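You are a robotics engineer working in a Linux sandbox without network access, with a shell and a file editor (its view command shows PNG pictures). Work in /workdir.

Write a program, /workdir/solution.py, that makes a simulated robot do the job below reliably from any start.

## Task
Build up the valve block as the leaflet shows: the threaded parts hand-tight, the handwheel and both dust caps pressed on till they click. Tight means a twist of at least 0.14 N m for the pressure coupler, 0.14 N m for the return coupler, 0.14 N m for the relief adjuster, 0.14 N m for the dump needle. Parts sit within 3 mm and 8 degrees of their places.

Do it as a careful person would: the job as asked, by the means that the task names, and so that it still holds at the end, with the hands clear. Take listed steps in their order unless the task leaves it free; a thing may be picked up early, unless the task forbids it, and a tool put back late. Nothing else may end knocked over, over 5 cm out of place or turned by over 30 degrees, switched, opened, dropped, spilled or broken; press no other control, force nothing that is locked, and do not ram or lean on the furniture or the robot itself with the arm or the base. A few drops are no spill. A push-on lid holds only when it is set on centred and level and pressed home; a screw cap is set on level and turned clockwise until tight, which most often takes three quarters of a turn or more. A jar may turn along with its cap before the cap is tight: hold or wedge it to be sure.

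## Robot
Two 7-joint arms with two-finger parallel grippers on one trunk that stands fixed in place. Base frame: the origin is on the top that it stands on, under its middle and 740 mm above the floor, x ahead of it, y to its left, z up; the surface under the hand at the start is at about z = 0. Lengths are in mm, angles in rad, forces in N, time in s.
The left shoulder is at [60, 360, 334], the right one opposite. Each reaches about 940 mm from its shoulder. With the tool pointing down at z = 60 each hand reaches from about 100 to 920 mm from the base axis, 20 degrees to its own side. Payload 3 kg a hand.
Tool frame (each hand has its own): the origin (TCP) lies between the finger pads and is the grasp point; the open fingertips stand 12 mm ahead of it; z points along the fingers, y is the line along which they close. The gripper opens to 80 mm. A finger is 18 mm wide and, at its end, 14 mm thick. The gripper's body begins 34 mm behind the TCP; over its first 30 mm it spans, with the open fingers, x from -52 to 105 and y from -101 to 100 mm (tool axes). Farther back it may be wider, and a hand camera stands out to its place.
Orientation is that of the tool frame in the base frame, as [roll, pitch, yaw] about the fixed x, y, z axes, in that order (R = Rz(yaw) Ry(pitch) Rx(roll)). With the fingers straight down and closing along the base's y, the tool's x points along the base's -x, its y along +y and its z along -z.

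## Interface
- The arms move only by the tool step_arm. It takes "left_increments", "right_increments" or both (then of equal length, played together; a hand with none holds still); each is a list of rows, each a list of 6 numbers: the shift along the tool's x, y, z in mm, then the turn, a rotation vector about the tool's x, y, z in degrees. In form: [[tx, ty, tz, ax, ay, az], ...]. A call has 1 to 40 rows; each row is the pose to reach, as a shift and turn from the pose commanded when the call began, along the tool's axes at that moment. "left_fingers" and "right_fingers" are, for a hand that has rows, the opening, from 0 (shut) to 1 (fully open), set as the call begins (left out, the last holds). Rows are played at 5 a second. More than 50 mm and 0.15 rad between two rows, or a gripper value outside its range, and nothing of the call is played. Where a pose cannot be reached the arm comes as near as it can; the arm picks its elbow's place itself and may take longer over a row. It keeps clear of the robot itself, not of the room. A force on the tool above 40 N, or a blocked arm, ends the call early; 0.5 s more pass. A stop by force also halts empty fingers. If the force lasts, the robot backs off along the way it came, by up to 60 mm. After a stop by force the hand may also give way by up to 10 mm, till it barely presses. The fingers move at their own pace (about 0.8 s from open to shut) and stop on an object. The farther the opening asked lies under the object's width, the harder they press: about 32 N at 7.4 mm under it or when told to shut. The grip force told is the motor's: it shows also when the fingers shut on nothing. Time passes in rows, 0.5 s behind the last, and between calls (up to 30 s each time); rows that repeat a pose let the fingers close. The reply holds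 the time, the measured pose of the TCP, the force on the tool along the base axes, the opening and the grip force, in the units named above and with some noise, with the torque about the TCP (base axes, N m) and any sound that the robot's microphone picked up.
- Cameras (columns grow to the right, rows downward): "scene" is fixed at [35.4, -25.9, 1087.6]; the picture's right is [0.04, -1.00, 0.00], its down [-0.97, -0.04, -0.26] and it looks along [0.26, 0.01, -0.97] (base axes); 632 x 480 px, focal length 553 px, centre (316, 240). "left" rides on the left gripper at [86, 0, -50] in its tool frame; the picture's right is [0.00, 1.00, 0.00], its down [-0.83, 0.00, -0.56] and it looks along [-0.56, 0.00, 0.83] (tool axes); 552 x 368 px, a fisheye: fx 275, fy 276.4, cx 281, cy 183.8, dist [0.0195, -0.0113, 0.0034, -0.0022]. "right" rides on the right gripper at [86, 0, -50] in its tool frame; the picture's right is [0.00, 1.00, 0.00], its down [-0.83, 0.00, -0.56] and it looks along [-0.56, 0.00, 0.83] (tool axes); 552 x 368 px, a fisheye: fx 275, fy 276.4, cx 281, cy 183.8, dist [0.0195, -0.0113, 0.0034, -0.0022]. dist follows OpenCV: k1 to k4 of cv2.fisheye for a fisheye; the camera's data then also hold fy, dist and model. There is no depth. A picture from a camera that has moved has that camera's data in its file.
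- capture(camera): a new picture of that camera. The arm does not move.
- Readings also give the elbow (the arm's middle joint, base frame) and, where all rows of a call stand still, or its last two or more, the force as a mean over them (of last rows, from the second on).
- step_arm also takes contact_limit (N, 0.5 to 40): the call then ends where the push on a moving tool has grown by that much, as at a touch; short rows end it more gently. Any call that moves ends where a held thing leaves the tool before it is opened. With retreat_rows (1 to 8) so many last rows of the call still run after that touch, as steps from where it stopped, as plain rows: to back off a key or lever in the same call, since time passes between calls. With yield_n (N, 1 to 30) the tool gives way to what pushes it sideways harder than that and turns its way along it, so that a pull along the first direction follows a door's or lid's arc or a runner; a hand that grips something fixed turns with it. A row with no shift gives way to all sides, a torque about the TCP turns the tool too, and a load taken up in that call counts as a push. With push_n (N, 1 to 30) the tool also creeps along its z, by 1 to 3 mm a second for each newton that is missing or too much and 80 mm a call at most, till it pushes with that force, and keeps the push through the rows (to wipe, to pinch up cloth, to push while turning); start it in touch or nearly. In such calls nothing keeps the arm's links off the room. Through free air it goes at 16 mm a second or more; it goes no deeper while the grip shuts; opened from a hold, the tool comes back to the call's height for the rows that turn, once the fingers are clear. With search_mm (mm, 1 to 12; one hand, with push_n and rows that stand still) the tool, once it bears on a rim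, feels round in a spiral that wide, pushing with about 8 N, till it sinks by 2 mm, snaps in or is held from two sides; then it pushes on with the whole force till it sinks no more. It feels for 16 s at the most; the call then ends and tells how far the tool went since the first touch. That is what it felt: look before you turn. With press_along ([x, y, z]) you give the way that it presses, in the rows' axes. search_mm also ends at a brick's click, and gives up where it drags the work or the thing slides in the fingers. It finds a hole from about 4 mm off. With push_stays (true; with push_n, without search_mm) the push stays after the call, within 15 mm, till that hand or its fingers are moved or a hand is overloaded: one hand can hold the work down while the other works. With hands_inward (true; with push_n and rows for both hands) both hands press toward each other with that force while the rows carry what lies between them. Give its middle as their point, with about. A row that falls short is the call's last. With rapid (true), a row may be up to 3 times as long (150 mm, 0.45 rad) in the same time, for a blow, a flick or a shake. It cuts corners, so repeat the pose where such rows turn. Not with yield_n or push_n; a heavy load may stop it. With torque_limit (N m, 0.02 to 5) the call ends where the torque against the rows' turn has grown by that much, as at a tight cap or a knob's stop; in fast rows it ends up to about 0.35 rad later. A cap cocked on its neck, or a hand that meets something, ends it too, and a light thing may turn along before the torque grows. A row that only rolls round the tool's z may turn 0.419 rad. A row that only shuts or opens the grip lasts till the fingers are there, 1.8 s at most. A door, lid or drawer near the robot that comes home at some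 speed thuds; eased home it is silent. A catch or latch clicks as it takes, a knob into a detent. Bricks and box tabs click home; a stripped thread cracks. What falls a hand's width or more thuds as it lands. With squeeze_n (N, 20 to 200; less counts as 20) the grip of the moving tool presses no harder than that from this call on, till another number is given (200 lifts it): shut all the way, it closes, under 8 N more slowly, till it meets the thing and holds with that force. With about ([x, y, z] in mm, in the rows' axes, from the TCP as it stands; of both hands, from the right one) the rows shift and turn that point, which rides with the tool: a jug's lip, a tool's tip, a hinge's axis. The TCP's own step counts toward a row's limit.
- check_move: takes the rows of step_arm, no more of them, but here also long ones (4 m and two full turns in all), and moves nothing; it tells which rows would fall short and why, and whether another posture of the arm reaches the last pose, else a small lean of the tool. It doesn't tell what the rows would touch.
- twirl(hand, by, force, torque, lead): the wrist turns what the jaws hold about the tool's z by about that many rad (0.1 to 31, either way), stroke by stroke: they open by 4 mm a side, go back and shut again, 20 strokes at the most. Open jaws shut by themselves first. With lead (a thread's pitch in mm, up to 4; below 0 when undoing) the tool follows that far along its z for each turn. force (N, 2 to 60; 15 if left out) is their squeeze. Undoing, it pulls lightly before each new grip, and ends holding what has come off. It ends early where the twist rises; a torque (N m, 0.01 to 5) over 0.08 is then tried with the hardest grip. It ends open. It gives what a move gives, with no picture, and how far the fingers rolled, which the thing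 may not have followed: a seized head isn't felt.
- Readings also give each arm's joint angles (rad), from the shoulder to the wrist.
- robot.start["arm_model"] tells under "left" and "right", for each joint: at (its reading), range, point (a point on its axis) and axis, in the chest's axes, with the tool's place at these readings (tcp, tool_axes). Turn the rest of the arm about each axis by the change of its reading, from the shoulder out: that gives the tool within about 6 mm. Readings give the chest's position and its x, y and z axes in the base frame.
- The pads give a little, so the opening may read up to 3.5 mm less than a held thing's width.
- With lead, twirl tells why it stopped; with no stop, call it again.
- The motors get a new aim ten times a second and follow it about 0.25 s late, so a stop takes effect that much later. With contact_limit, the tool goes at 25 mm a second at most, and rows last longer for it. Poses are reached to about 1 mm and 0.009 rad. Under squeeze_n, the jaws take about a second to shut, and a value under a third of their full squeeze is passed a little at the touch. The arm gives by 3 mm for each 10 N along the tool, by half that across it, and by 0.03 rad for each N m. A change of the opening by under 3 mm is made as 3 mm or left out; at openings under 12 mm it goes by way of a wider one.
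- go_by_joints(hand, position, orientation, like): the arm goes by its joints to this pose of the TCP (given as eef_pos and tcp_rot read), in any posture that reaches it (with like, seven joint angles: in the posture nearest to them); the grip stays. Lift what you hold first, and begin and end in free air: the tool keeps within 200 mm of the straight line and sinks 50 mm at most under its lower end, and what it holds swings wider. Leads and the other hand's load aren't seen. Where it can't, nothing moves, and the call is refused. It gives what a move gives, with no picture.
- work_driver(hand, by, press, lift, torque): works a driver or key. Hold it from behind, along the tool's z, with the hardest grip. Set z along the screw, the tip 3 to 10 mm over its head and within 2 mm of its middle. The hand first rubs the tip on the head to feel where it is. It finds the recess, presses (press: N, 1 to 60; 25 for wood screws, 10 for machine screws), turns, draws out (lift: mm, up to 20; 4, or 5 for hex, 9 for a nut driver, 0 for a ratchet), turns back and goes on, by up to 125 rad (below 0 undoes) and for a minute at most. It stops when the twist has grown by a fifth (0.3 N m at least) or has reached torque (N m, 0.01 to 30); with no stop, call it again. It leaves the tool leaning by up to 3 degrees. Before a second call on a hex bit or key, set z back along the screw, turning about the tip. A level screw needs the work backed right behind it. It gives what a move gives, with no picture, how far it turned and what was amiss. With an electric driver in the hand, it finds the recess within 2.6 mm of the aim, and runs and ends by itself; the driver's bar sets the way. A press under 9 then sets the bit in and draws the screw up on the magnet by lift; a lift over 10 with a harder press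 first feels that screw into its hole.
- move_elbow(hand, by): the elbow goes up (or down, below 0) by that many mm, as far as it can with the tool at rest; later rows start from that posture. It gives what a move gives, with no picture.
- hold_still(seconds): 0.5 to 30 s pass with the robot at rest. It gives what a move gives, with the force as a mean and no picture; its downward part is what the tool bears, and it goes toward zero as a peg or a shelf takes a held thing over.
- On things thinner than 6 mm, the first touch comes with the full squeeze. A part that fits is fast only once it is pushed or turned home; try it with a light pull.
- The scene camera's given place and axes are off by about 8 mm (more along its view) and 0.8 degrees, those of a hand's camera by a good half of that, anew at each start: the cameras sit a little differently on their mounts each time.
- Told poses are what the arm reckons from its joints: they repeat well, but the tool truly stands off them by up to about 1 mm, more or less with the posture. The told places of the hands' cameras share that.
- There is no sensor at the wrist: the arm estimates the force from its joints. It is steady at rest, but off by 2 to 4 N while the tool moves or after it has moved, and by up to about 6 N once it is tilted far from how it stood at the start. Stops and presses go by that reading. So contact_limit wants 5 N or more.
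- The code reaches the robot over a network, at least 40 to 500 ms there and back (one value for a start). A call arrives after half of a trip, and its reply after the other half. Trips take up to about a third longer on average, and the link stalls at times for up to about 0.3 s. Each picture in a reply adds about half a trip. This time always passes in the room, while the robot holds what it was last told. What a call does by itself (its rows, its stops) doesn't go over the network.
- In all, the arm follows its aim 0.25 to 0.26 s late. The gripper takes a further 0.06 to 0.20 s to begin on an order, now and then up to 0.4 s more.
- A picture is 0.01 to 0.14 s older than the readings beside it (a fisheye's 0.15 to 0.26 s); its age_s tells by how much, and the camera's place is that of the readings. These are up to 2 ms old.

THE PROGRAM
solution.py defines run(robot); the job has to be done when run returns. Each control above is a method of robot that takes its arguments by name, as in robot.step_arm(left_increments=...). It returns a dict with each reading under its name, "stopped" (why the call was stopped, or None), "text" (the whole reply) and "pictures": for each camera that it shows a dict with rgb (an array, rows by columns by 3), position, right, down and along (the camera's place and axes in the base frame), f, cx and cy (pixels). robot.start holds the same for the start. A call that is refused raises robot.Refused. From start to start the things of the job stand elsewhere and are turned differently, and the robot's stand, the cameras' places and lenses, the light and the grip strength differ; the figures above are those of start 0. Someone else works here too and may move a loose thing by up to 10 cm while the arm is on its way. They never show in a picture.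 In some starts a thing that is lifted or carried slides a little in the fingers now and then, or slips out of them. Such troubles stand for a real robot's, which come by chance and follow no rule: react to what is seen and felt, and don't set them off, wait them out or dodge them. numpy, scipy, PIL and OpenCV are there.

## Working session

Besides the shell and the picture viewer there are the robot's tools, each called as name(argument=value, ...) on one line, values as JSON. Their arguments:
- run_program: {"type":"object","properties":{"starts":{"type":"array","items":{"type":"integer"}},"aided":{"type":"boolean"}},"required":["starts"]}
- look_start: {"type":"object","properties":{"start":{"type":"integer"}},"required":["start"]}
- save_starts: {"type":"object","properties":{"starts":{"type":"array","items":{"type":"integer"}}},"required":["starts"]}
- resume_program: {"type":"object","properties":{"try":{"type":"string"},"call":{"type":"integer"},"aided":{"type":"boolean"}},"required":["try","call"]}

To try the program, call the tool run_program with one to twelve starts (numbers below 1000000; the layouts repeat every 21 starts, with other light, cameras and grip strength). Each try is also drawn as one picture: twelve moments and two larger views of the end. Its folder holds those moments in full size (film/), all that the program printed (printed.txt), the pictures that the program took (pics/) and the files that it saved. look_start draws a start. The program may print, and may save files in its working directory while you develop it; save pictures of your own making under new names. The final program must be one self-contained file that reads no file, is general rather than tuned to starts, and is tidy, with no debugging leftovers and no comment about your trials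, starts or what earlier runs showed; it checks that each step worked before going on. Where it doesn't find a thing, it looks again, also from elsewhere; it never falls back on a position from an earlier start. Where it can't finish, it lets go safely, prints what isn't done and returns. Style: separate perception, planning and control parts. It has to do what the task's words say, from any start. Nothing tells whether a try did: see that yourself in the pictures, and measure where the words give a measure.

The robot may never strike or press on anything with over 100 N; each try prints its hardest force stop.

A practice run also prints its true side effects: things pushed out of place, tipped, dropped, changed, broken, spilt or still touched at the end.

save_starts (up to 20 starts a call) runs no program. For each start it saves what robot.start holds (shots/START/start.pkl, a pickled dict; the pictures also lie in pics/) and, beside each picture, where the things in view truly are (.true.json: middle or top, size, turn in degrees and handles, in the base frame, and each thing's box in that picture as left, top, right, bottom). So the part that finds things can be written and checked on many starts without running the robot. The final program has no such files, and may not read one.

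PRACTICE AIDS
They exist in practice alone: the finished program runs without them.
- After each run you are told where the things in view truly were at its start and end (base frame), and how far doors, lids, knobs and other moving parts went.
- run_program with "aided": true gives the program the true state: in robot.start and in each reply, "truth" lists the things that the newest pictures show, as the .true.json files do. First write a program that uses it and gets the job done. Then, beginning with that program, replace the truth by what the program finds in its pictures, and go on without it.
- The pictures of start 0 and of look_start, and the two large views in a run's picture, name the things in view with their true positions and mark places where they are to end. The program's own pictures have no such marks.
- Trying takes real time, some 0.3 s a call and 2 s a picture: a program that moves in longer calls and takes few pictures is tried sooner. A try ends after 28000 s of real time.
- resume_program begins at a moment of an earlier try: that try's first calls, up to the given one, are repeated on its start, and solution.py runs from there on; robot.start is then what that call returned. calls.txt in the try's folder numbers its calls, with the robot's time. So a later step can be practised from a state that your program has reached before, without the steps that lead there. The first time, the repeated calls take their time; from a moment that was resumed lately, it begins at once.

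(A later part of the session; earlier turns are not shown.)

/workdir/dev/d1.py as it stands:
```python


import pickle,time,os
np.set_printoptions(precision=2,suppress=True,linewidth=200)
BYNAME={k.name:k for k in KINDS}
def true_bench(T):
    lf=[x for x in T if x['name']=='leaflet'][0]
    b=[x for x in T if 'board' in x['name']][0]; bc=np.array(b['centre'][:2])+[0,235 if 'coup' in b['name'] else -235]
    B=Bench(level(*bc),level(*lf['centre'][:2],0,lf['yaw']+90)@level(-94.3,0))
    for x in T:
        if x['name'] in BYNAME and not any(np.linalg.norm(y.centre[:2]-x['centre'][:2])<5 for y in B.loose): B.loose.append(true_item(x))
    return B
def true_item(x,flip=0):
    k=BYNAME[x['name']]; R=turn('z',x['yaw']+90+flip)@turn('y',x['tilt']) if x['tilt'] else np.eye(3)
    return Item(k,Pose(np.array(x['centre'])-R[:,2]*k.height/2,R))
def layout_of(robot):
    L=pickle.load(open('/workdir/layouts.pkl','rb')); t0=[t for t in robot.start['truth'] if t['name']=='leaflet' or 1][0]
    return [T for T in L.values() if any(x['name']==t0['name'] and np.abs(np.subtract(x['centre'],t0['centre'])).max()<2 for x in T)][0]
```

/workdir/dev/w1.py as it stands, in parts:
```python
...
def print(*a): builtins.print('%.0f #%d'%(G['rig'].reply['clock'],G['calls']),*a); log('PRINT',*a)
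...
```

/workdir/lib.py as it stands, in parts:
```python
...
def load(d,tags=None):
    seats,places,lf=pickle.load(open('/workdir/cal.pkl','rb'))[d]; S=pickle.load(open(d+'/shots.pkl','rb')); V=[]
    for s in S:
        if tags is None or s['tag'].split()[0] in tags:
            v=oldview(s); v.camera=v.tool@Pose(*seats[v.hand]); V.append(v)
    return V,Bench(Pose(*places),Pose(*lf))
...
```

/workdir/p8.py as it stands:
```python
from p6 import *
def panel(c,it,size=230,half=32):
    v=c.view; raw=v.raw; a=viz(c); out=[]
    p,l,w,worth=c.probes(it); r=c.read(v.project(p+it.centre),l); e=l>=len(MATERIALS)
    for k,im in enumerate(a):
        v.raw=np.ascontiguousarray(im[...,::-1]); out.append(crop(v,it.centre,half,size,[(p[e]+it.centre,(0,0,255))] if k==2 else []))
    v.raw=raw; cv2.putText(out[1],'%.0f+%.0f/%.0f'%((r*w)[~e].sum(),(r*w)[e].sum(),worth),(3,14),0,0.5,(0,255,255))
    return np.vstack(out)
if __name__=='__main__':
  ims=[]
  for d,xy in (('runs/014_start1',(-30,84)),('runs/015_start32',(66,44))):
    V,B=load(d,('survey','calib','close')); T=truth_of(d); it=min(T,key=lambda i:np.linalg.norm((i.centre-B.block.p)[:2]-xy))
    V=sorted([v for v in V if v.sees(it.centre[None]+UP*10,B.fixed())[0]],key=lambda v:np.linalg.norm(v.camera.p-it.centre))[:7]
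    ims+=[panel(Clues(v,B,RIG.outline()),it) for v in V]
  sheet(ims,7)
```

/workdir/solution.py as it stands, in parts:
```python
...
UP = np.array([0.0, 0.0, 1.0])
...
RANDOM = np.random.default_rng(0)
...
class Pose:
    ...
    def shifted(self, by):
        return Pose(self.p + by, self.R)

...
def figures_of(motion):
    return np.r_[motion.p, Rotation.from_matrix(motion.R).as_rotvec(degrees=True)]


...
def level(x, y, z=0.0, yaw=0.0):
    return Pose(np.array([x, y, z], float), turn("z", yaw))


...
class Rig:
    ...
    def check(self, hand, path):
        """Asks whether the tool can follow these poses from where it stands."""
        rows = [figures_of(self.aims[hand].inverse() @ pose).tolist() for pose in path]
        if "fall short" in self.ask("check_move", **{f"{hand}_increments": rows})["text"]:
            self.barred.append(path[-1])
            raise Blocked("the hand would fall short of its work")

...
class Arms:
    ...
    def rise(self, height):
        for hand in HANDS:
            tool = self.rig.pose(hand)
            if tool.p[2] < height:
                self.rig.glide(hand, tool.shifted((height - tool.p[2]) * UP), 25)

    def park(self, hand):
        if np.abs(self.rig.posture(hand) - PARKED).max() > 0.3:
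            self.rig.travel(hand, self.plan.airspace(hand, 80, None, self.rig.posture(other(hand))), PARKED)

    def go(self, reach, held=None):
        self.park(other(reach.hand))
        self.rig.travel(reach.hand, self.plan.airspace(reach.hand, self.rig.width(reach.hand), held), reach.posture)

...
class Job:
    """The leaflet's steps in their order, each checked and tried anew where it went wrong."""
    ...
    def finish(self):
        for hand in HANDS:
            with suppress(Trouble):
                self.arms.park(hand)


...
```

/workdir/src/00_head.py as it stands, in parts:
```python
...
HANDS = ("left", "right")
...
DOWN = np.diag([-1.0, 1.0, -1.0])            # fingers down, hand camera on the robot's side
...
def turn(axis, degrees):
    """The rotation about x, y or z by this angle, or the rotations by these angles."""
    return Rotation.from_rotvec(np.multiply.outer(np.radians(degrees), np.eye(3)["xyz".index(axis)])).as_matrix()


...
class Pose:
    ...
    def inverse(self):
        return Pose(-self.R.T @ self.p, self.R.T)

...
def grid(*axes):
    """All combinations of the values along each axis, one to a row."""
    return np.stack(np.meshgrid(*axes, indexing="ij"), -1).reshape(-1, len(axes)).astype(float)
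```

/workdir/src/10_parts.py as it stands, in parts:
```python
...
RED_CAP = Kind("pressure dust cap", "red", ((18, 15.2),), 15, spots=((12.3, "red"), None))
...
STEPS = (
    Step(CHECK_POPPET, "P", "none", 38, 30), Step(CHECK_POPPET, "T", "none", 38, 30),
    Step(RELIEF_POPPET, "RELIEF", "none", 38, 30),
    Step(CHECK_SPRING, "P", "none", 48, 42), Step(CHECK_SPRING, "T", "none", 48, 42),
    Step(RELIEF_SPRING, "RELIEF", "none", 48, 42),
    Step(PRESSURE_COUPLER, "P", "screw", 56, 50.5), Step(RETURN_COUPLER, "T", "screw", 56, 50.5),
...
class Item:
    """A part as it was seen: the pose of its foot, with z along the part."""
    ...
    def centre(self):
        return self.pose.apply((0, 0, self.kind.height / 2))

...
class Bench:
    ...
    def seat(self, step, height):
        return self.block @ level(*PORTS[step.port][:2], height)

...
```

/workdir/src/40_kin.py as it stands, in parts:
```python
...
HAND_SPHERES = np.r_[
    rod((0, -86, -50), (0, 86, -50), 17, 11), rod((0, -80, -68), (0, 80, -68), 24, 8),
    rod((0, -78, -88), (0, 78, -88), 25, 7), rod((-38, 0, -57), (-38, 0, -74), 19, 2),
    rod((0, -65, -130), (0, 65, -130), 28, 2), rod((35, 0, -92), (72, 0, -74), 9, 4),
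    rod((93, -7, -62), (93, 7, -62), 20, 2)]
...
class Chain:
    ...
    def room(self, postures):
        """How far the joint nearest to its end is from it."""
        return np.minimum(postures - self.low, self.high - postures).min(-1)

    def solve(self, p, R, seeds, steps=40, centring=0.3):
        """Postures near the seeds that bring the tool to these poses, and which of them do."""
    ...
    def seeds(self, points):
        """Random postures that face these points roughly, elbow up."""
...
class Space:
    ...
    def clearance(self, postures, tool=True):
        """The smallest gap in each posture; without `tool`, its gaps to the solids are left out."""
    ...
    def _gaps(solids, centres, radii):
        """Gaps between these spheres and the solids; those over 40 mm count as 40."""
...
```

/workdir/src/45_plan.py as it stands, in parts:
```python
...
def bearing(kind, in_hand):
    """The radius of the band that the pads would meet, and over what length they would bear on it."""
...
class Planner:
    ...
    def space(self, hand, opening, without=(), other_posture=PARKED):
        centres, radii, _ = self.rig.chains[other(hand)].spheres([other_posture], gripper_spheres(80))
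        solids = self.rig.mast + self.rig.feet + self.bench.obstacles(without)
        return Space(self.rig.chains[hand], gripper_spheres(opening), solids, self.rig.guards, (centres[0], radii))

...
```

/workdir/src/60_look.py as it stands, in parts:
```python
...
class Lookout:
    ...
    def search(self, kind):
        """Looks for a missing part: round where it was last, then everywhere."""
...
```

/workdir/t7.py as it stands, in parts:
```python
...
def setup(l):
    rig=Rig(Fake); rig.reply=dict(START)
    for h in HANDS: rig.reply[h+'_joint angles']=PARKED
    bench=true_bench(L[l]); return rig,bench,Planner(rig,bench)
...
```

```bash
cd /workdir && cat m1.py; cat k8.py; grep -n "pressure dust cap" runs/020_start16/log.txt | cut -c1-170 | head; sed -n '/===== pressure dust cap/,$p' runs/020_start16/log.txt | grep -v step_arm | cut -c1-200 | head -30
```

```text
from p8 import *
def metas(d):
    M=pickle.load(open(d+'/meta.pkl','rb')); F=sorted([f for f in glob.glob(d+'/pics/*.json') if not os.path.basename(f).startswith('000')],key=lambda f:int(os.path.basename(f).split('_')[0]))
    F=[f for f in F if 'scene' not in f and 'true' not in f]
    if len(F)!=len(M): print('pics',len(F),len(M))
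    for m,f in zip(M,F): m['file']=f[:-5]
    return M[:len(F)]
def mview(d,m):
    f=m['file']; pic=json.load(open(f+'.json')); pic['rgb']=cv2.imread(f+'.png')[...,::-1].copy()
    v=View(m['hand'],pic,Pose(*m['tool']),Pose(*m['mount']),m['width']); v.raw=pic['rgb']; v.truth=m['truth']; return v
def mitem(x): return Item(BYNAME[x[0]],Pose(*x[1]))
def mbench(m): return Bench(Pose(*m['block']),Pose(*m['leaflet']),[mitem(x) for x in m['loose']],[mitem(x) for x in m['fitted']])
def viz(c):
    H,W=c.view.open.shape; l=c.layers.reshape(-1,H,W).astype(float)
    g=lambda i: np.clip(l[i]-128,0,127)*2
    a=np.dstack([np.maximum(g(0),g(7)),np.maximum.reduce([g(0),g(4),g(8),g(3)/2]),np.maximum.reduce([g(0),g(6),g(4),g(8)])]).astype(np.uint8)
    e=np.uint8(np.clip(2*np.hypot(l[9]-128,l[10]-128),0,255))
    return [c.view.raw[...,::-1],a,cv2.cvtColor(e,8)]
import p8; p8.viz=viz
if __name__=='__main__':
  ims=[]
  for d in ('runs/017_start0','runs/017_start3'):
    last=None
    for m in metas(d):
        if m['load'] and m['step']!=last:
            last=m['step']; v=mview(d,m); B=mbench(m); c=Clues(v,B,RIG.outline()); it=mitem(m['load']); it.pose=v.tool@it.pose
            for o in B.loose+B.fitted: c.claim(o)
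            ims.append(panel(c,it,400,30))
  sheet(ims[:4],4)
from t7 import *
def why(plan,item,top=8):
    bench=plan.bench; out=[]
    for g in grasps(item,bench.floor(item.centre[None])[0]):
        sp=plan.space('left',g.opening,[item]); P=np.array([t.p for t in g.tools]); R=np.array([t.R for t in g.tools])
        gp=sp.tool_gaps(P,R); b=gp.min(1).argmax(); T=g.tools[b]; c=T.apply(sp.tool_spheres[:,:3]); s=gp[b].argmin()
        k=np.argmin([distance_to([x],c[s][None])[0] for x in sp.solids])
        out.append((gp[b].min(),f"gap {gp[b].min():.1f} cost {g.cost:.1f} open {g.opening:.0f} tcp {T.p.round()} z {T.z} sphere {sp.tool_spheres[s]} at {c[s].round()} solid {k} {sp.solids[k].pose.p.round()} {np.round(sp.solids[k].half)}"))
    for o in sorted(out,key=lambda o:-o[0])[:top]: print('  ',o[1])
if __name__=='__main__':
  for l,k in ((10,2),(16,11)):
    rig,bench,plan=setup(l)
    for step in STEPS[:k]:
        bench.loose.remove([i for i in bench.loose if i.kind is step.kind][0]); bench.fitted.append(Item(step.kind,bench.seat(step,step.home)))
    item=[i for i in bench.loose if i.kind is STEPS[k].kind][0]
    print(l,item.centre,item.pose.z,bench.leaflet.p,bench.leaflet.R[:,0],bench.leaflet.inverse().apply(item.centre),[(i.kind.name,i.centre) for i in bench.loose if 0<np.linalg.norm(i.centre-item.centre)<130]); why(plan,item)
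  for f in ('mc1.pkl','mc2.pkl'):
    for l,k,keep in pickle.load(open(f,'rb')):
        rig,bench,plan=setup(l); bench.loose=[Item(BYNAME[n],p) for n,p in keep]; bench.fitted=[Item(s.kind,bench.seat(s,s.home)) for s in STEPS[:k]]; item=bench.loose[-1]
        print(l,item.kind.name,item.centre,item.pose.z,[(i.kind.name,i.centre) for i in bench.loose if 0<np.linalg.norm(i.centre-item.centre)<130]); why(plan,item,3)
4:  230.1 #134 survey missing [] [('pressure dust cap', [184.0, -352.0, 9.0], 0, 0.87), ('relief spring', [322.0, -188.0, 26.0], 0, 0.82), ('pressure coupler', [153.0, -1
470: 1661.7 #723 ===== pressure dust cap at P
472: 1681.8 #735 inspect pressure dust cap c[ 184.3 -351.7    9. ] tilt0.0 m0.87 s3065 ERR[0.3 0.3 0. ] ttilt0
511: 1842.3 #791 inspect pressure dust cap c[ 183.9 -352.5    9. ] tilt0.0 m0.87 s2512 ERR[-0.1 -0.5  0. ] ttilt0
516: 1842.3 #791 PRINT pressure dust cap at P: found no way to take the pressure dust cap
517: 1842.3 #791 ===== pressure dust cap at P
518: 1861.3 #798 inspect pressure dust cap c[ 184.3 -352.1    9. ] tilt0.0 m0.86 s1930 ERR[ 0.3 -0.1  0. ] ttilt0
523: 1861.3 #798 PRINT pressure dust cap at P: found no way to take the pressure dust cap
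524: 1861.3 #798 ===== pressure dust cap at P
525: 1882.2 #805 inspect pressure dust cap c[ 183.9 -352.5    9. ] tilt0.0 m0.85 s1927 ERR[-0.1 -0.5  0. ] ttilt0
 1661.7 #723 ===== pressure dust cap at P
 1681.8 #735 inspect pressure dust cap c[ 184.3 -351.7    9. ] tilt0.0 m0.87 s3065 ERR[0.3 0.3 0. ] ttilt0
 1681.8 #735 plan ('right', 'pitch 45>45', 'w30.4 o42.0 cost 11.8 1.2 tot 25.1', 'to', [317.0, -42.0, 140.0]) cpu 83
 1681.8 #735 plan ('right', 'pitch 45>45', 'w30.4 o51.0 cost 9.3 2.1 tot 23.8', 'to', [482.0, -422.0, 28.0]) cpu 86
 1707.0 #741 CHECK SHORT right [ 186.1 -353.4   26.5] [-0.5  0.5 -0.7] right hand would fall short: row 6 (row 6: the arm would meet the robot's body; short by 14.0 mm and 0.0 rad; no clear posture re
 1707.0 #741 plan None cpu 92
 1707.0 #741 plan None cpu 94
 1707.0 #741 plan None cpu 97
 1707.0 #741 plan None cpu 100
 1707.0 #741 plan ('right', 'pitch 35>35', 'w26.6 o46.6 cost 2.3 2.0 tot 6.2', 'to', [480.0, -420.0, 18.0]) cpu 106
 1741.7 #745   !! go_by_joints left the robot refused: it found no way there; nothing moved [ 350.5 -258.   288.5] [0.86, 0.72, 0.33, 1.13, 0.01, 1.61, -1.56] [1.07, 1.12, 0.37, 0.87, -0.13, 1.21, -1.
 1741.7 #745   !! go_by_joints left the robot refused: it found no way there; nothing moved [ 350.5 -258.   288.5] [0.86, 0.72, 0.33, 1.13, 0.01, 1.61, -1.56] [1.07, 1.12, 0.37, 0.87, -0.13, 1.21, -1.
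 1741.7 #745   !! go_by_joints left the robot refused: it found no way there; nothing moved [ 350.5 -258.   288.5] [0.86, 0.72, 0.33, 1.13, 0.01, 1.61, -1.56] [1.07, 1.12, 0.37, 0.87, -0.13, 1.21, -1.
 1741.7 #745 BLOCKED left the robot refused: it found no way there; nothing moved [0.86, 0.72, 0.33, 1.13, 0.01, 1.61, -1.56] [1.07, 1.12, 0.37, 0.87, -0.13, 1.21, -1.68]
 1764.8 #756 inspect return dust cap c[ 200.3 -434.5   11.5] tilt0.0 m0.84 s1213 ERR[ 0.3  0.5 -0.5] ttilt0
 1764.8 #756 plan ('right', 'pitch 35>35', 'w26.6 o46.6 cost 2.3 2.2 tot 6.8', 'to', [480.0, -420.0, 18.0]) cpu 119
 1783.2 #762 confirm return dust cap c[ 200.  -434.2   11.5] tilt0.0 m0.87 s2116 ERR[0.2 0.6 0.7] ttilt0
 1787.8 #765 LOWERED short -0.3 miss [-0.8  0.1  0.3]
 1792.2 #767 set_down
 1802.2 #772 LOWERED short 0.0 miss [-0.4  0.1 -0.3]
 1819.7 #778   !! go_by_joints left the robot refused: it found no way there; nothing moved [ 387.8 -114.6  285.9] [0.81, 0.22, 0.12, 1.89, 0.16, 1.19, 0.38] [1.39, 1.26, -0.37, 0.69, 0.75, 1.41, 1.08
 1822.0 #779   !! go_by_joints left the robot refused: it found no way there; nothing moved [ 387.2 -274.7  210.7] [1.09, 0.74, -0.11, 1.29, 0.44, 1.3, 0.74] [1.39, 1.26, -0.37, 0.69, 0.75, 1.41, 1.08
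 1824.1 #780   !! go_by_joints left the robot refused: it found no way there; nothing moved [ 339.7 -344.9  157. ] [1.24, 1.0, -0.25, 0.98, 0.6, 1.36, 0.91] [1.39, 1.26, -0.37, 0.69, 0.75, 1.41, 1.08]
 1824.1 #780 BLOCKED left the robot refused: it found no way there; nothing moved [1.24, 1.0, -0.25, 0.98, 0.6, 1.36, 0.91] [1.39, 1.26, -0.37, 0.69, 0.75, 1.41, 1.08]
 1831.6 #784   !! go_by_joints left the robot refused: it found no way there; nothing moved [ 255.9 -267.4  132.3] [0.69, 0.72, 0.63, 1.71, -0.26, 0.92, -1.79] [1.35, 0.99, -0.17, 1.01, 0.3, 1.32, -2.
 1834.0 #785   !! go_by_joints left the robot refused: it found no way there; nothing moved [ 295.2 -300.4  106.6] [1.0, 0.86, 0.26, 1.36, -0.01, 1.12, -2.13] [1.35, 0.99, -0.17, 1.01, 0.3, 1.32, -2.5
 1834.0 #785   !! go_by_joints left the robot refused: it found no way there; nothing moved [ 295.2 -300.4  106.6] [1.0, 0.86, 0.26, 1.36, -0.01, 1.12, -2.13] [1.35, 0.99, -0.17, 1.01, 0.3, 1.32, -2.5
 1834.0 #785 BLOCKED left the robot refused: it found no way there; nothing moved [1.0, 0.86, 0.26, 1.36, -0.01, 1.12, -2.13] [1.35, 0.99, -0.17, 1.01, 0.3, 1.32, -2.5]
 1842.3 #791 inspect pressure dust cap c[ 183.9 -352.5    9. ] tilt0.0 m0.87 s2512 ERR[-0.1 -0.5  0. ] ttilt0
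 1842.3 #791 plan None cpu 123
```

```bash
cd /workdir && cat > k9.py <<'E'
from t7 import *
rig,bench,plan=setup(16); k=11
for step in STEPS[:k]:
    bench.loose.remove([i for i in bench.loose if i.kind is step.kind][0]); bench.fitted.append(Item(step.kind,bench.seat(step,step.home)))
item=[i for i in bench.loose if i.kind is RED_CAP][0]; bench.loose=[item]
sp=plan.space('right',42,[item]); G=grid(range(-180,180,5),range(-45,70,5),(15,19,23,26))
R=turn('z',G[:,0])@turn('y',G[:,1])@DOWN; P=np.c_[np.tile(item.centre[:2],(len(G),1)),G[:,2]]
C=P[:,None]+sp.tool_spheres[:,:3]@R.swapaxes(1,2); r=sp.tool_spheres[:,3]; body=len(HAND_SPHERES)
gs=sp._gaps(sp.solids,C,r); gg=sp._gaps(sp.guards,C[:,:body],r[:body])
ok=np.flatnonzero((gs.min(1)>-2)&(gg.min(1)>-6)); print(len(ok))
res=[]
for h in HANDS:
    ch=rig.chains[h]; w=np.repeat(ok,12); q,good=ch.solve(P[w],R[w],ch.seeds(P[w])); s=plan.space(h,42,[item]); cl=s.clearance(q,False); sc=np.where(good&(ch.room(q)>0.04),cl,-99).reshape(-1,12); res.append(sc.max(1))
for j in np.argsort(-np.minimum(gs.min(1)+3,gg.min(1))[ok])[:60]:
    i=ok[j]; print(G[i],'solid %.1f'%gs[i].min(),gs[i].argmin(),'guard %.1f'%gg[i].min(),gg[i].argmin(),'L %.0f R %.0f'%(res[0][j],res[1][j]),'len',bearing(item.kind,Pose(P[i],R[i]).inverse()@item.pose)[1])
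E
OMP_NUM_THREADS=1 python k9.py; python - <<'E'
import pickle
c=pickle.load(open('/workdir/runs/019_start9/checks.pkl','rb')); print(len(c)); print(c[0])
E
ls /workdir/*.py /workdir/dev
```

```text
15
[145. -30.  26.] solid -0.8 34 guard -0.8 26 L -99 R 39 len 5
[145. -30.  23.] solid -1.8 34 guard -1.2 26 L -99 R 40 len 8
[140. -35.  26.] solid 0.4 34 guard -1.7 10 L -99 R -99 len 5
[145. -25.  26.] solid 4.2 34 guard -5.3 26 L 23 R 33 len 4
[140. -30.  26.] solid 6.8 34 guard -5.4 10 L -99 R 38 len 5
[140. -30.  23.] solid 6.0 34 guard -5.4 10 L -99 R 39 len 8
[140. -30.  19.] solid 3.2 34 guard -5.4 10 L -99 R 36 len 12
[140. -30.  15.] solid -0.8 34 guard -5.4 10 L -99 R 35 len 16
[145. -25.  23.] solid 2.3 34 guard -5.7 26 L 25 R 35 len 7
[145. -25.  19.] solid -0.0 34 guard -5.7 26 L 26 R 34 len 11
[145. -25.  15.] solid -1.8 34 guard -5.7 26 L 28 R 32 len 15
[-45.  40.  23.] solid -1.2 26 guard -5.8 0 L -99 R 5 len 8
[-45.  40.  26.] solid 1.5 26 guard -5.8 0 L -99 R 4 len 5
[150. -25.  26.] solid -1.1 34 guard -5.9 26 L 23 R 33 len 4
[50. 40. 26.] solid -0.7 26 guard -6.0 35 L -7 R 3 len 5
405
('left', array([ 0.478,  0.309,  0.794,  2.599, -0.614,  0.129, -0.007]), [(array([  88.23641704, -131.739831  ,   32.18657201]), array([[ 7.09933946e-02,  9.97410866e-01, -1.14674489e-02],
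       [ 9.84648144e-01, -7.19135902e-02, -1.59048632e-01],
       [-1.59461499e-01,  1.95284014e-17, -9.87204148e-01]])), (array([  83.32573581, -171.43725169,   32.18657201]), array([[ 7.09933946e-02,  9.97410866e-01, -1.14674489e-02],
       [ 9.84648144e-01, -7.19135902e-02, -1.59048632e-01],
       [-1.59461499e-01,  1.95284014e-17, -9.87204148e-01]])), (array([  82.95743472, -174.41455825,   32.18657201]), array([[ 7.09933946e-02,  9.97410866e-01, -1.14674489e-02],
       [ 9.84648144e-01, -7.19135902e-02, -1.59048632e-01],
       [-1.59461499e-01,  1.95284014e-17, -9.87204148e-01]])), (array([  82.58913363, -177.3918648 ,   32.18657201]), array([[ 7.09933946e-02,  9.97410866e-01, -1.14674489e-02],
       [ 9.84648144e-01, -7.19135902e-02, -1.59048632e-01],
       [-1.59461499e-01,  1.95284014e-17, -9.87204148e-01]])), (array([  82.22083254, -180.36917135,   32.18657201]), array([[ 7.09933946e-02,  9.97410866e-01, -1.14674489e-02],
       [ 9.84648144e-01, -7.19135902e-02, -1.59048632e-01],
       [-1.59461499e-01,  1.95284014e-17, -9.87204148e-01]])), (array([  81.85253145, -183.3464779 ,   32.18657201]), array([[ 7.09933946e-02,  9.97410866e-01, -1.14674489e-02],
       [ 9.84648144e-01, -7.19135902e-02, -1.59048632e-01],
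       [-1.59461499e-01,  1.95284014e-17, -9.87204148e-01]])), (array([  81.48423035, -186.32378445,   32.18657201]), array([[ 7.09933946e-02,  9.97410866e-01, -1.14674489e-02],
       [ 9.84648144e-01, -7.19135902e-02, -1.59048632e-01],
       [-1.59461499e-01,  1.95284014e-17, -9.87204148e-01]])), (array([  81.11592926, -189.30109101,   32.18657201]), array([[ 7.09933946e-02,  9.97410866e-01, -1.14674489e-02],
       [ 9.84648144e-01, -7.19135902e-02, -1.59048632e-01],
       [-1.59461499e-01,  1.95284014e-17, -9.87204148e-01]])), (array([  80.74762817, -192.27839756,   32.18657201]), array([[ 7.09933946e-02,  9.97410866e-01, -1.14674489e-02],
       [ 9.84648144e-01, -7.19135902e-02, -1.59048632e-01],
       [-1.59461499e-01,  1.95284014e-17, -9.87204148e-01]])), (array([  80.37932708, -195.25570411,   32.18657201]), array([[ 7.09933946e-02,  9.97410866e-01, -1.14674489e-02],
       [ 9.84648144e-01, -7.19135902e-02, -1.59048632e-01],
       [-1.59461499e-01,  1.95284014e-17, -9.87204148e-01]])), (array([  80.01102599, -198.23301066,   32.18657201]), array([[ 7.09933946e-02,  9.97410866e-01, -1.14674489e-02],
       [ 9.84648144e-01, -7.19135902e-02, -1.59048632e-01],
       [-1.59461499e-01,  1.95284014e-17, -9.87204148e-01]])), (array([  79.64272489, -201.21031722,   32.18657201]), array([[ 7.09933946e-02,  9.97410866e-01, -1.14674489e-02],
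       [ 9.84648144e-01, -7.19135902e-02, -1.59048632e-01],
       [-1.59461499e-01,  1.95284014e-17, -9.87204148e-01]])), (array([  79.2744238 , -204.18762377,   32.18657201]), array([[ 7.09933946e-02,  9.97410866e-01, -1.14674489e-02],
       [ 9.84648144e-01, -7.19135902e-02, -1.59048632e-01],
       [-1.59461499e-01,  1.95284014e-17, -9.87204148e-01]])), (array([  78.90612271, -207.16493032,   32.18657201]), array([[ 7.09933946e-02,  9.97410866e-01, -1.14674489e-02],
       [ 9.84648144e-01, -7.19135902e-02, -1.59048632e-01],
       [-1.59461499e-01,  1.95284014e-17, -9.87204148e-01]])), (array([  78.53782162, -210.14223687,   32.18657201]), array([[ 7.09933946e-02,  9.97410866e-01, -1.14674489e-02],
       [ 9.84648144e-01, -7.19135902e-02, -1.59048632e-01],
       [-1.59461499e-01,  1.95284014e-17, -9.87204148e-01]])), (array([  78.16952053, -213.11954342,   32.18657201]), array([[ 7.09933946e-02,  9.97410866e-01, -1.14674489e-02],
       [ 9.84648144e-01, -7.19135902e-02, -1.59048632e-01],
       [-1.59461499e-01,  1.95284014e-17, -9.87204148e-01]])), (array([  77.80121944, -216.09684998,   32.18657201]), array([[ 7.09933946e-02,  9.97410866e-01, -1.14674489e-02],
       [ 9.84648144e-01, -7.19135902e-02, -1.59048632e-01],
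       [-1.59461499e-01,  1.95284014e-17, -9.87204148e-01]])), (array([  77.43291834, -219.07415653,   32.18657201]), array([[ 7.09933946e-02,  9.97410866e-01, -1.14674489e-02],
       [ 9.84648144e-01, -7.19135902e-02, -1.59048632e-01],
       [-1.59461499e-01,  1.95284014e-17, -9.87204148e-01]])), (array([  77.06461725, -222.05146308,   32.18657201]), array([[ 7.09933946e-02,  9.97410866e-01, -1.14674489e-02],
       [ 9.84648144e-01, -7.19135902e-02, -1.59048632e-01],
       [-1.59461499e-01,  1.95284014e-17, -9.87204148e-01]])), (array([  76.69631616, -225.02876963,   32.18657201]), array([[ 7.09933946e-02,  9.97410866e-01, -1.14674489e-02],
       [ 9.84648144e-01, -7.19135902e-02, -1.59048632e-01],
       [-1.59461499e-01,  1.95284014e-17, -9.87204148e-01]])), (array([  76.32801507, -228.00607619,   32.18657201]), array([[ 7.09933946e-02,  9.97410866e-01, -1.14674489e-02],
       [ 9.84648144e-01, -7.19135902e-02, -1.59048632e-01],
       [-1.59461499e-01,  1.95284014e-17, -9.87204148e-01]])), (array([  75.95971398, -230.98338274,   32.18657201]), array([[ 7.09933946e-02,  9.97410866e-01, -1.14674489e-02],
       [ 9.84648144e-01, -7.19135902e-02, -1.59048632e-01],
       [-1.59461499e-01,  1.95284014e-17, -9.87204148e-01]])), (array([  75.59141289, -233.96068929,   32.18657201]), array([[ 7.09933946e-02,  9.97410866e-01, -1.14674489e-02],
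       [ 9.84648144e-01, -7.19135902e-02, -1.59048632e-01],
       [-1.59461499e-01,  1.95284014e-17, -9.87204148e-01]])), (array([  75.22311179, -236.93799584,   32.18657201]), array([[ 7.09933946e-02,  9.97410866e-01, -1.14674489e-02],
       [ 9.84648144e-01, -7.19135902e-02, -1.59048632e-01],
       [-1.59461499e-01,  1.95284014e-17, -9.87204148e-01]])), (array([  74.8548107 , -239.91530239,   32.18657201]), array([[ 7.09933946e-02,  9.97410866e-01, -1.14674489e-02],
       [ 9.84648144e-01, -7.19135902e-02, -1.59048632e-01],
       [-1.59461499e-01,  1.95284014e-17, -9.87204148e-01]])), (array([  74.48650961, -242.89260895,   32.18657201]), array([[ 7.09933946e-02,  9.97410866e-01, -1.14674489e-02],
       [ 9.84648144e-01, -7.19135902e-02, -1.59048632e-01],
       [-1.59461499e-01,  1.95284014e-17, -9.87204148e-01]])), (array([  74.11820852, -245.8699155 ,   32.18657201]), array([[ 7.09933946e-02,  9.97410866e-01, -1.14674489e-02],
       [ 9.84648144e-01, -7.19135902e-02, -1.59048632e-01],
       [-1.59461499e-01,  1.95284014e-17, -9.87204148e-01]])), (array([  73.74990743, -248.84722205,   32.18657201]), array([[ 7.09933946e-02,  9.97410866e-01, -1.14674489e-02],
       [ 9.84648144e-01, -7.19135902e-02, -1.59048632e-01],
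       [-1.59461499e-01,  1.95284014e-17, -9.87204148e-01]])), (array([  73.38160633, -251.8245286 ,   32.18657201]), array([[ 7.09933946e-02,  9.97410866e-01, -1.14674489e-02],
       [ 9.84648144e-01, -7.19135902e-02, -1.59048632e-01],
       [-1.59461499e-01,  1.95284014e-17, -9.87204148e-01]])), (array([  73.01330524, -254.80183516,   32.18657201]), array([[ 7.09933946e-02,  9.97410866e-01, -1.14674489e-02],
       [ 9.84648144e-01, -7.19135902e-02, -1.59048632e-01],
       [-1.59461499e-01,  1.95284014e-17, -9.87204148e-01]])), (array([  72.64500415, -257.77914171,   32.18657201]), array([[ 7.09933946e-02,  9.97410866e-01, -1.14674489e-02],
       [ 9.84648144e-01, -7.19135902e-02, -1.59048632e-01],
       [-1.59461499e-01,  1.95284014e-17, -9.87204148e-01]])), (array([  72.27670306, -260.75644826,   32.18657201]), array([[ 7.09933946e-02,  9.97410866e-01, -1.14674489e-02],
       [ 9.84648144e-01, -7.19135902e-02, -1.59048632e-01],
       [-1.59461499e-01,  1.95284014e-17, -9.87204148e-01]])), (array([  71.90840197, -263.73375481,   32.18657201]), array([[ 7.09933946e-02,  9.97410866e-01, -1.14674489e-02],
       [ 9.84648144e-01, -7.19135902e-02, -1.59048632e-01],
       [-1.59461499e-01,  1.95284014e-17, -9.87204148e-01]])), (array([  71.54010088, -266.71106136,   32.18657201]), array([[ 7.09933946e-02,  9.97410866e-01, -1.14674489e-02],
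       [ 9.84648144e-01, -7.19135902e-02, -1.59048632e-01],
       [-1.59461499e-01,  1.95284014e-17, -9.87204148e-01]])), (array([  71.17179978, -269.68836792,   32.18657201]), array([[ 7.09933946e-02,  9.97410866e-01, -1.14674489e-02],
       [ 9.84648144e-01, -7.19135902e-02, -1.59048632e-01],
       [-1.59461499e-01,  1.95284014e-17, -9.87204148e-01]])), (array([  70.80349869, -272.66567447,   32.18657201]), array([[ 7.09933946e-02,  9.97410866e-01, -1.14674489e-02],
       [ 9.84648144e-01, -7.19135902e-02, -1.59048632e-01],
       [-1.59461499e-01,  1.95284014e-17, -9.87204148e-01]])), (array([  70.4351976 , -275.64298102,   32.18657201]), array([[ 7.09933946e-02,  9.97410866e-01, -1.14674489e-02],
       [ 9.84648144e-01, -7.19135902e-02, -1.59048632e-01],
       [-1.59461499e-01,  1.95284014e-17, -9.87204148e-01]])), (array([  70.06689651, -278.62028757,   32.18657201]), array([[ 7.09933946e-02,  9.97410866e-01, -1.14674489e-02],
       [ 9.84648144e-01, -7.19135902e-02, -1.59048632e-01],
       [-1.59461499e-01,  1.95284014e-17, -9.87204148e-01]])), (array([  69.69859542, -281.59759413,   32.18657201]), array([[ 7.09933946e-02,  9.97410866e-01, -1.14674489e-02],
       [ 9.84648144e-01, -7.19135902e-02, -1.59048632e-01],
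       [-1.59461499e-01,  1.95284014e-17, -9.87204148e-01]])), (array([  69.33029432, -284.57490068,   32.18657201]), array([[ 7.09933946e-02,  9.97410866e-01, -1.14674489e-02],
       [ 9.84648144e-01, -7.19135902e-02, -1.59048632e-01],
       [-1.59461499e-01,  1.95284014e-17, -9.87204148e-01]]))], "left hand would fall short: row 18, 19, 20, 21, 22, 23, 24, 25, 26, 27, 28, 29, 30, 31, 32, 33, 34, 35, 36, 37, 38, 39, 40 (row 18: the arm would meet the robot's body; short by 5.0 mm and 0.0 rad; no clear posture reaches the last pose from here)", array([-0.979, -0.298, -0.017,  1.901, -0.005,  1.497,  0.007]))
/workdir/ed.py
/workdir/g1.py
/workdir/g2.py
/workdir/g3.py
/workdir/g4.py
/workdir/k1.py
/workdir/k2.py
/workdir/k3.py
/workdir/k4.py
/workdir/k5.py
/workdir/k6.py
/workdir/k7.py
/workdir/k8.py
/workdir/k9.py
/workdir/lib.py
/workdir/m1.py
/workdir/m2.py
/workdir/m3.py
/workdir/m4.py
/workdir/p1.py
/workdir/p10.py
/workdir/p11.py
/workdir/p2.py
/workdir/p3.py
/workdir/p4.py
/workdir/p5.py
/workdir/p6.py
/workdir/p7.py
/workdir/p8.py
/workdir/p9.py
/workdir/prof.py
/workdir/r1.py
/workdir/r2.py
/workdir/sheet.py
/workdir/show.py
/workdir/solution.py
/workdir/solution_018.py
/workdir/t1.py
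/workdir/t10.py
/workdir/t11.py
/workdir/t12.py
/workdir/t13.py
/workdir/t14.py
/workdir/t15.py
/workdir/t16.py
/workdir/t17.py
/workdir/t18.py
/workdir/t19.py
/workdir/t2.py
/workdir/t20.py
/workdir/t3.py
/workdir/t4.py
/workdir/t5.py
/workdir/t6.py
/workdir/t7.py
/workdir/t8.py
/workdir/t9.py

/workdir/dev:
base.py
cam.py
d1.py
d2.py
e1.py
e10.py
e11.py
e2.py
e3.py
e4.py
e5.py
e6.py
e7.py
e8.py
e9.py
kin.py
rig0.py
w1.py
```

```bash
cd /workdir && cat > k9.py <<'E'
from t7 import *
rig,bench,plan=setup(16); k=11
for step in STEPS[:k]:
    bench.loose.remove([i for i in bench.loose if i.kind is step.kind][0]); bench.fitted.append(Item(step.kind,bench.seat(step,step.home)))
item=[i for i in bench.loose if i.kind is RED_CAP][0]; bench.loose=[item]
sp=plan.space('right',80,[item]); G=grid(range(-180,180,5),range(-45,70,5),(15,19,23),(-21,21),(-4,0,4))
R=turn('z',G[:,0])@turn('y',G[:,1])@DOWN; P=np.c_[np.tile(item.centre[:2],(len(G),1)),G[:,2]]+R[:,:,1]*G[:,3:4]-R[:,:,0]*G[:,4:5]
C=P[:,None]+sp.tool_spheres[:,:3]@R.swapaxes(1,2); r=sp.tool_spheres[:,3]; body=len(HAND_SPHERES)
gs=sp._gaps(sp.solids,C,r); gg=sp._gaps(sp.guards,C[:,:body],r[:body])
ok=np.flatnonzero((gs.min(1)>-1)&(gg.min(1)>-2)); print(len(ok))
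res=[]
for h in HANDS:
    ch=rig.chains[h]; w=np.repeat(ok,12); q,good=ch.solve(P[w],R[w],ch.seeds(P[w])); s=plan.space(h,42,[item]); cl=s.clearance(q,False); sc=np.where(good&(ch.room(q)>0.04),cl,-99).reshape(-1,12); res.append(sc.max(1))
for j in np.argsort(-np.minimum(gs.min(1)+3,gg.min(1))[ok])[:30]:
    i=ok[j]; print(G[i],'solid %.1f'%gs[i].min(),gs[i].argmin(),'guard %.1f'%gg[i].min(),gg[i].argmin(),'L %.0f R %.0f'%(res[0][j],res[1][j]),'len',bearing(item.kind,Pose(P[i],R[i]).inverse()@item.pose)[1])
E
OMP_NUM_THREADS=1 python k9.py; cat g4.py | cut -c1-330 | head -30
```

```text
40
[-145.  -20.   23.   21.   -4.] solid 1.1 34 guard 4.8 26 L 34 R 40 len 7
[155. -20.  23. -21.  -4.] solid 0.9 65 guard 3.8 26 L 27 R 40 len 7
[-40.  60.  23. -21.  -4.] solid 0.1 26 guard 6.1 34 L -99 R 13 len 0
[-150.  -20.   23.   21.   -4.] solid 1.1 34 guard 2.7 26 L 32 R 40 len 7
[ 45.  35.  23. -21.   0.] solid -0.4 64 guard 3.2 10 L 4 R -13 len 8
[ 40.  35.  23. -21.   4.] solid -0.4 26 guard 2.6 35 L 3 R -12 len 8
[-145.  -20.   23.   21.    0.] solid 2.5 34 guard 2.0 26 L 31 R 38 len 7
[160. -20.  23. -21.  -4.] solid 1.1 34 guard 1.6 26 L 30 R 40 len 7
[-40.  55.  23. -21.   4.] solid -0.7 26 guard 1.5 34 L -99 R 10 len 10
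[-140.  -20.   23.   21.   -4.] solid 1.1 34 guard 1.0 11 L 32 R 40 len 7
[155. -20.  23. -21.   0.] solid 2.5 34 guard 0.9 26 L 24 R 24 len 7
[ 40.  35.  23. -21.   0.] solid 1.9 26 guard 0.7 35 L 1 R -68 len 8
[-145.  -15.   19.   21.   -4.] solid 4.9 44 guard 0.7 26 L 21 R 31 len 10
[-145.  -15.   15.   21.   -4.] solid 0.9 44 guard 0.7 26 L 23 R 31 len 14
[-145.  -15.   23.   21.   -4.] solid 7.7 49 guard 0.7 26 L 19 R 31 len 6
[-155.  -20.   23.   21.   -4.] solid 1.1 34 guard 0.5 26 L 31 R 40 len 7
[ 45.  35.  23. -21.  -4.] solid 2.9 64 guard -0.0 10 L 2 R -74 len 3
[ 45.  35.  19. -21.  -4.] solid 0.2 26 guard -0.0 10 L 4 R -14 len 7
[150. -20.  23. -21.   0.] solid -0.4 65 guard -0.1 18 L 21 R 37 len 7
[-150.  -20.   23.   21.    0.] solid 2.5 34 guard -0.3 26 L 29 R 38 len 7
[ 45.  30.  15. -21.   0.] solid -0.6 26 guard -0.4 10 L -6 R -99 len 16
[ 45.  30.  23. -21.   0.] solid -0.1 64 guard -0.4 10 L 2 R -99 len 8
[ 45.  30.  19. -21.   0.] solid -0.4 64 guard -0.4 10 L 3 R 13 len 12
[-40.  55.  23. -21.   0.] solid 2.6 26 guard -0.4 34 L -99 R 8 len 5
[-45.  55.  23. -21.   4.] solid -0.7 26 guard -0.5 34 L -99 R 8 len 10
[165. -20.  23. -21.  -4.] solid 1.1 34 guard -0.5 26 L 30 R 40 len 7
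[155. -15.  19. -21.  -4.] solid -0.7 66 guard -0.5 26 L 12 R 31 len 10
[155. -15.  23. -21.  -4.] solid 1.2 65 guard -0.5 26 L 10 R 31 len 6
[ 35.  35.  23. -21.   4.] solid -0.4 26 guard -0.7 35 L 0 R -99 len 8
[ 40.  35.  23. -21.  -4.] solid 4.2 26 guard -1.1 35 L -2 R -12 len 3
from g3 import *
names=['check poppet','relief poppet','check spring','relief spring','pressure coupler','return coupler','relief adjuster','dump needle','pressure dust cap','return dust cap','dump handwheel']
def target(v):
    n=v.tag.split(' ',1)[1]; c=[t for t in v.truth if t['name']==n]
    return min(c,key=lambda t:angle_between(t['centre']-v.camera.p,v.camera.z)) if c else None
if __name__=='__main__':
  ims=[]; k=6
  for n in names:
    c=[(v.camera.p[2]-target(v)['foot_top_z'][0],i) for i,v in enumerate(ALL) if v.tag=='side '+n and target(v) and target(v)['tilt']==0]
    print(n,np.round(sorted(c)).tolist())
    for _,i in sorted(c)[:1]:
        v=ALL[i]; t=target(v); c=np.array([*t['centre'][:2],t['foot_top_z'][0]]); d=c-v.camera.p; print('   eye',np.hypot(*d[:2]),-d[2]); d[2]=0; a=np.cross(unit(d),UP)
        i,j=np.meshgrid(np.arange(46*k),np.arange(80*k)); P=c+a*(i[...,None]/k-23)+UP*(72-j[...,None]/k)
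        im=cv2.remap(v.raw,v.project(P).astype('f4'),None,cv2.INTER_CUBIC); ims.append(ticks(im,k,-23,1,72,-1,5))
  sheet(ims,6)
```

```bash
cd /workdir && cat > dev/e12.py <<'E'

import pickle
def run(robot):
    job=Job(robot); rig,bench,plan,arms=job.rig,job.bench,job.plan,job.arms
    arms.rise(350); arms.park('left'); arms.park('right')
    bench.block=level(290,-80); bench.leaflet=level(460,-82)
    item=Item(RED_CAP,level(184,-352)); out=[]
    sp=plan.space('right',80); G=grid(range(-180,180,5),range(-35,65,5),(15,19,23,30),(-45,-21,0,21,45),(-4,0,4))
    R=turn('z',G[:,0])@turn('y',G[:,1])@DOWN; P=np.c_[np.tile(item.centre[:2],(len(G),1)),G[:,2]]+R[:,:,1]*G[:,3:4]-R[:,:,0]*G[:,4:5]
    C=P[:,None]+sp.tool_spheres[:,:3]@R.swapaxes(1,2); r=sp.tool_spheres[:,3]; body=len(HAND_SPHERES)
    gs=np.concatenate([sp._gaps(sp.solids,c,r).min(1) for c in np.array_split(C,40)]); gg=np.concatenate([sp._gaps(sp.guards,c[:,:body],r[:body]).min(1) for c in np.array_split(C,40)])
    ok=(gs>-2)&(gg>-14)&(gg<12); print(ok.sum())
    for hand,yaw,pitch in (('right',150,-20),('right',-150,-20),('right',-45,40),('right',45,35),('left',-150,-15),('left',45,30)):
        T=Pose(np.array([215,-352,130.]),turn('z',yaw)@turn('y',pitch)@DOWN)
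        for k in range(4):
            reach=plan.reach(hand,plan.space(hand,80),[[T.shifted(-90*UP+[20,0,0]),T]])
            if not reach: continue
            try: arms.go(reach); break
            except Trouble as e: print(hand,yaw,e)
        else:
            print('no',hand,yaw); continue
        near=np.flatnonzero(ok&(np.abs((G[:,0]-yaw+180)%360-180)<=32)&(np.abs(G[:,1]-pitch)<=25)); RANDOM.shuffle(near); print(hand,yaw,len(near))
        for i in near[:260]:
            g=Pose(P[i],R[i]); path=[g.shifted(-g.z*d) for d in (90,30,20,16,12,10,8,6,4,2,0)]
            rows=[figures_of(rig.aims[hand].inverse()@p).tolist() for p in path]
            try: t=robot.check_move(**{hand+'_increments':rows})['text']
            except robot.Refused as e: t='REFUSED '+str(e)
            out.append((hand,G[i],P[i],R[i],gs[i],gg[i],t))
        pickle.dump(out,open('checks.pkl','wb'))
    job.finish()
E
cat src/*.py dev/e12.py > solution.py; python -c "import solution"
```

```text
(no output)
```

run_program(starts=[16], aided=true)

```text
start 16: the program ran to its end; ended at 310 s after 802 calls; force stops 0; side effects: none; picture: runs/021_start16/film.png
truly, at the start (base frame, mm): check poppet middle [401.0, 44.0, 21.0], turned -133.0 degrees; check spring middle [432.0, 193.0, 16.0], turned 18.0 degrees; check poppet middle [196.0, 42.0, 21.0], turned 179.0 degrees; check spring middle [180.0, -42.0, 16.0], turned 124.0 degrees; relief poppet middle [407.0, -35.0, 21.0], turned 46.0 degrees; relief spring middle [322.0, -188.0, 26.0], turned -51.0 degrees; pressure coupler middle [153.0, -159.0, 33.0], turned -153.0 degrees; return coupler middle [313.0, -495.0, 28.0], turned 32.0 degrees; relief adjuster middle [415.0, -359.0, 19.0], turned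 -70.0 degrees; dump needle middle [174.0, -271.0, 28.0], turned 19.0 degrees; pressure dust cap middle [184.0, -352.0, 9.0], turned 31.0 degrees; return dust cap middle [200.0, -435.0, 12.0], turned 16.0 degrees; dump handwheel middle [292.0, 403.0, 9.0], turned 57.0 degrees; leaflet middle [552.0, -82.0, 133.0], turned -92.0 degrees; coupler board middle [290.0, -315.0, 12.0], turned -90.0 degrees; poppet board middle [290.0, 155.0, 10.0], turned -90.0 degrees
truly, at the end (base frame, mm): check poppet middle [401.0, 44.0, 21.0], turned -133.0 degrees; check spring middle [432.0, 193.0, 16.0], turned 18.0 degrees; check poppet middle [196.0, 42.0, 21.0], turned 179.0 degrees; check spring middle [180.0, -42.0, 16.0], turned 124.0 degrees; relief poppet middle [407.0, -35.0, 21.0], turned 46.0 degrees; relief spring middle [322.0, -188.0, 26.0], turned -51.0 degrees; pressure coupler middle [153.0, -159.0, 33.0], turned -153.0 degrees; return coupler middle [313.0, -495.0, 28.0], turned 32.0 degrees; relief adjuster middle [415.0, -359.0, 19.0], turned -70.0 degrees; dump needle middle [174.0, -271.0, 28.0], turned 19.0 degrees; pressure dust cap middle [184.0, -352.0, 9.0], turned 31.0 degrees; return dust cap middle [200.0, -435.0, 12.0], turned 16.0 degrees; dump handwheel middle [292.0, 403.0, 9.0], turned 57.0 degrees
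3149
no right 150
no right -150
right -45 435
no right 45
left -150 1005
left 45 780
```

```bash
cd /workdir && cat > k10.py <<'E'
import pickle,re,numpy as np,sys,collections
np.set_printoptions(precision=1,suppress=True,linewidth=200)
O=pickle.load(open(sys.argv[1],'rb'))
rows=[]
for hand,g,p,R,gs,gg,t in O:
    m=re.search(r'fall short: row (\d+).*?\(row \d+: (.*?);',t); rows.append((hand,g,gs,gg,(int(m[1]),m[2]) if m else (0,t[:30])))
print(collections.Counter((r[0],round(r[1][0]/60),r[4][1]) for r in rows))
for key in sorted({(r[0],r[1][1]>10) for r in rows}):
    rr=[r for r in rows if (r[0],r[1][1]>10)==key]
    print(key,[(lo,sum(r[4][0]==0 for r in rr if lo<=r[3]<lo+4),sum(lo<=r[3]<lo+4 for r in rr)) for lo in range(-14,12,4)])
    for r in sorted([r for r in rr if r[4][0]==0 and r[2]>-1 and r[1][2]<30],key=lambda r:abs(r[1][3])+r[1][2]/10)[:12]: print('   ',r[1],'gs %.1f gg %.1f'%r[2:4])
E
python k10.py runs/021_start16/checks.pkl
```

```text
Counter({('right', 0, "the arm would meet the robot's body"): 152, ('left', 1, "the arm would meet the robot's body"): 128, ('left', -3, "the arm would meet the robot's body"): 98, ('right', -1, "the arm would meet the robot's body"): 85, ('left', -2, "the arm would meet the robot's body"): 72, ('left', 0, "the arm would meet the robot's body"): 68, ('left', -3, 'the arm would meet the other arm'): 32, ('left', -3, 'every row is in reach'): 31, ('left', 1, 'every row is in reach'): 25, ('right', 0, 'every row is in reach'): 20, ('left', 0, 'every row is in reach'): 18, ('left', -2, 'the arm would meet the other arm'): 17, ('left', 1, 'the arm would meet the other arm'): 14, ('left', -2, 'every row is in reach'): 10, ('left', 0, 'the arm would meet the other arm'): 7, ('right', -1, 'joint 4 at its end (1 is at the shoulder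)'): 3})
('left', np.False_) [(-14, 0, np.int64(110)), (-10, 0, np.int64(62)), (-6, 0, np.int64(41)), (-2, 8, np.int64(30)), (2, 21, np.int64(21)), (6, 10, np.int64(10)), (10, 2, np.int64(2))]
    [-145.  -20.   23.   21.   -4.] gs 1.1 gg 4.9
    [-150.  -20.   23.   21.   -4.] gs 1.1 gg 2.8
    [-155.  -10.   15.   45.    0.] gs 2.3 gg 1.0
    [-165.  -15.   15.   45.    0.] gs 2.0 gg -0.4
    [-160.  -10.   15.   45.   -4.] gs 1.6 gg 2.6
    [-160.  -10.   19.   45.   -4.] gs 5.6 gg 2.6
    [-160.  -20.   19.   45.    4.] gs -0.2 gg 5.4
    [-165.  -20.   19.   45.    4.] gs -0.2 gg 1.2
    [-165.  -15.   19.   45.    0.] gs 6.0 gg -0.4
    [-155.  -10.   19.   45.    0.] gs 6.3 gg 1.0
    [-155.  -15.   19.   45.    4.] gs 7.0 gg 2.9
    [-145.  -15.   19.   45.   -4.] gs 4.9 gg 4.0
('left', np.True_) [(-14, 1, np.int64(56)), (-10, 0, np.int64(57)), (-6, 1, np.int64(35)), (-2, 5, np.int64(48)), (2, 17, np.int64(29)), (6, 13, np.int64(13)), (10, 6, np.int64(6))]
    [ 35.  25.  15. -45.   4.] gs -0.1 gg 0.9
    [ 40.  25.  15. -45.   0.] gs 1.6 gg 5.1
    [ 45.  25.  15. -45.   4.] gs -0.1 gg 5.1
    [ 35.  25.  15. -45.   0.] gs 1.6 gg 1.4
    [ 35.  15.  15. -45.   4.] gs 0.9 gg -11.2
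    [ 40.  20.  15. -45.   4.] gs 0.4 gg -0.6
    [ 30.  25.  15. -45.   0.] gs 1.6 gg -1.3
    [ 30.  30.  15. -45.  -4.] gs 1.4 gg 4.8
    [ 45.  30.  15. -45.   0.] gs -0.6 gg 5.3
    [ 30.  30.  19. -45.   4.] gs 1.4 gg 7.4
    [ 35.  25.  19. -45.   0.] gs 5.6 gg 4.8
    [ 30.  30.  19. -45.   0.] gs 3.4 gg 6.7
('right', np.True_) [(-14, 0, np.int64(60)), (-10, 0, np.int64(71)), (-6, 0, np.int64(50)), (-2, 0, np.int64(32)), (2, 4, np.int64(24)), (6, 10, np.int64(17)), (10, 6, np.int64(6))]
    [-15.  55.  19. -45.  -4.] gs 0.6 gg 7.8
    [-30.  60.  23. -45.  -4.] gs 0.1 gg 4.9
    [-15.  55.  23. -45.   0.] gs 1.2 gg 10.1
    [-15.  55.  23. -45.  -4.] gs 1.0 gg 7.8
    [-25.  55.  23. -45.   4.] gs -0.7 gg 4.0
    [-25.  60.  23. -45.  -4.] gs 0.1 gg 9.4
    [-20.  35.  23.  45.   0.] gs 0.7 gg 9.4
    [-20.  55.  23. -45.   4.] gs -0.7 gg 8.5
```

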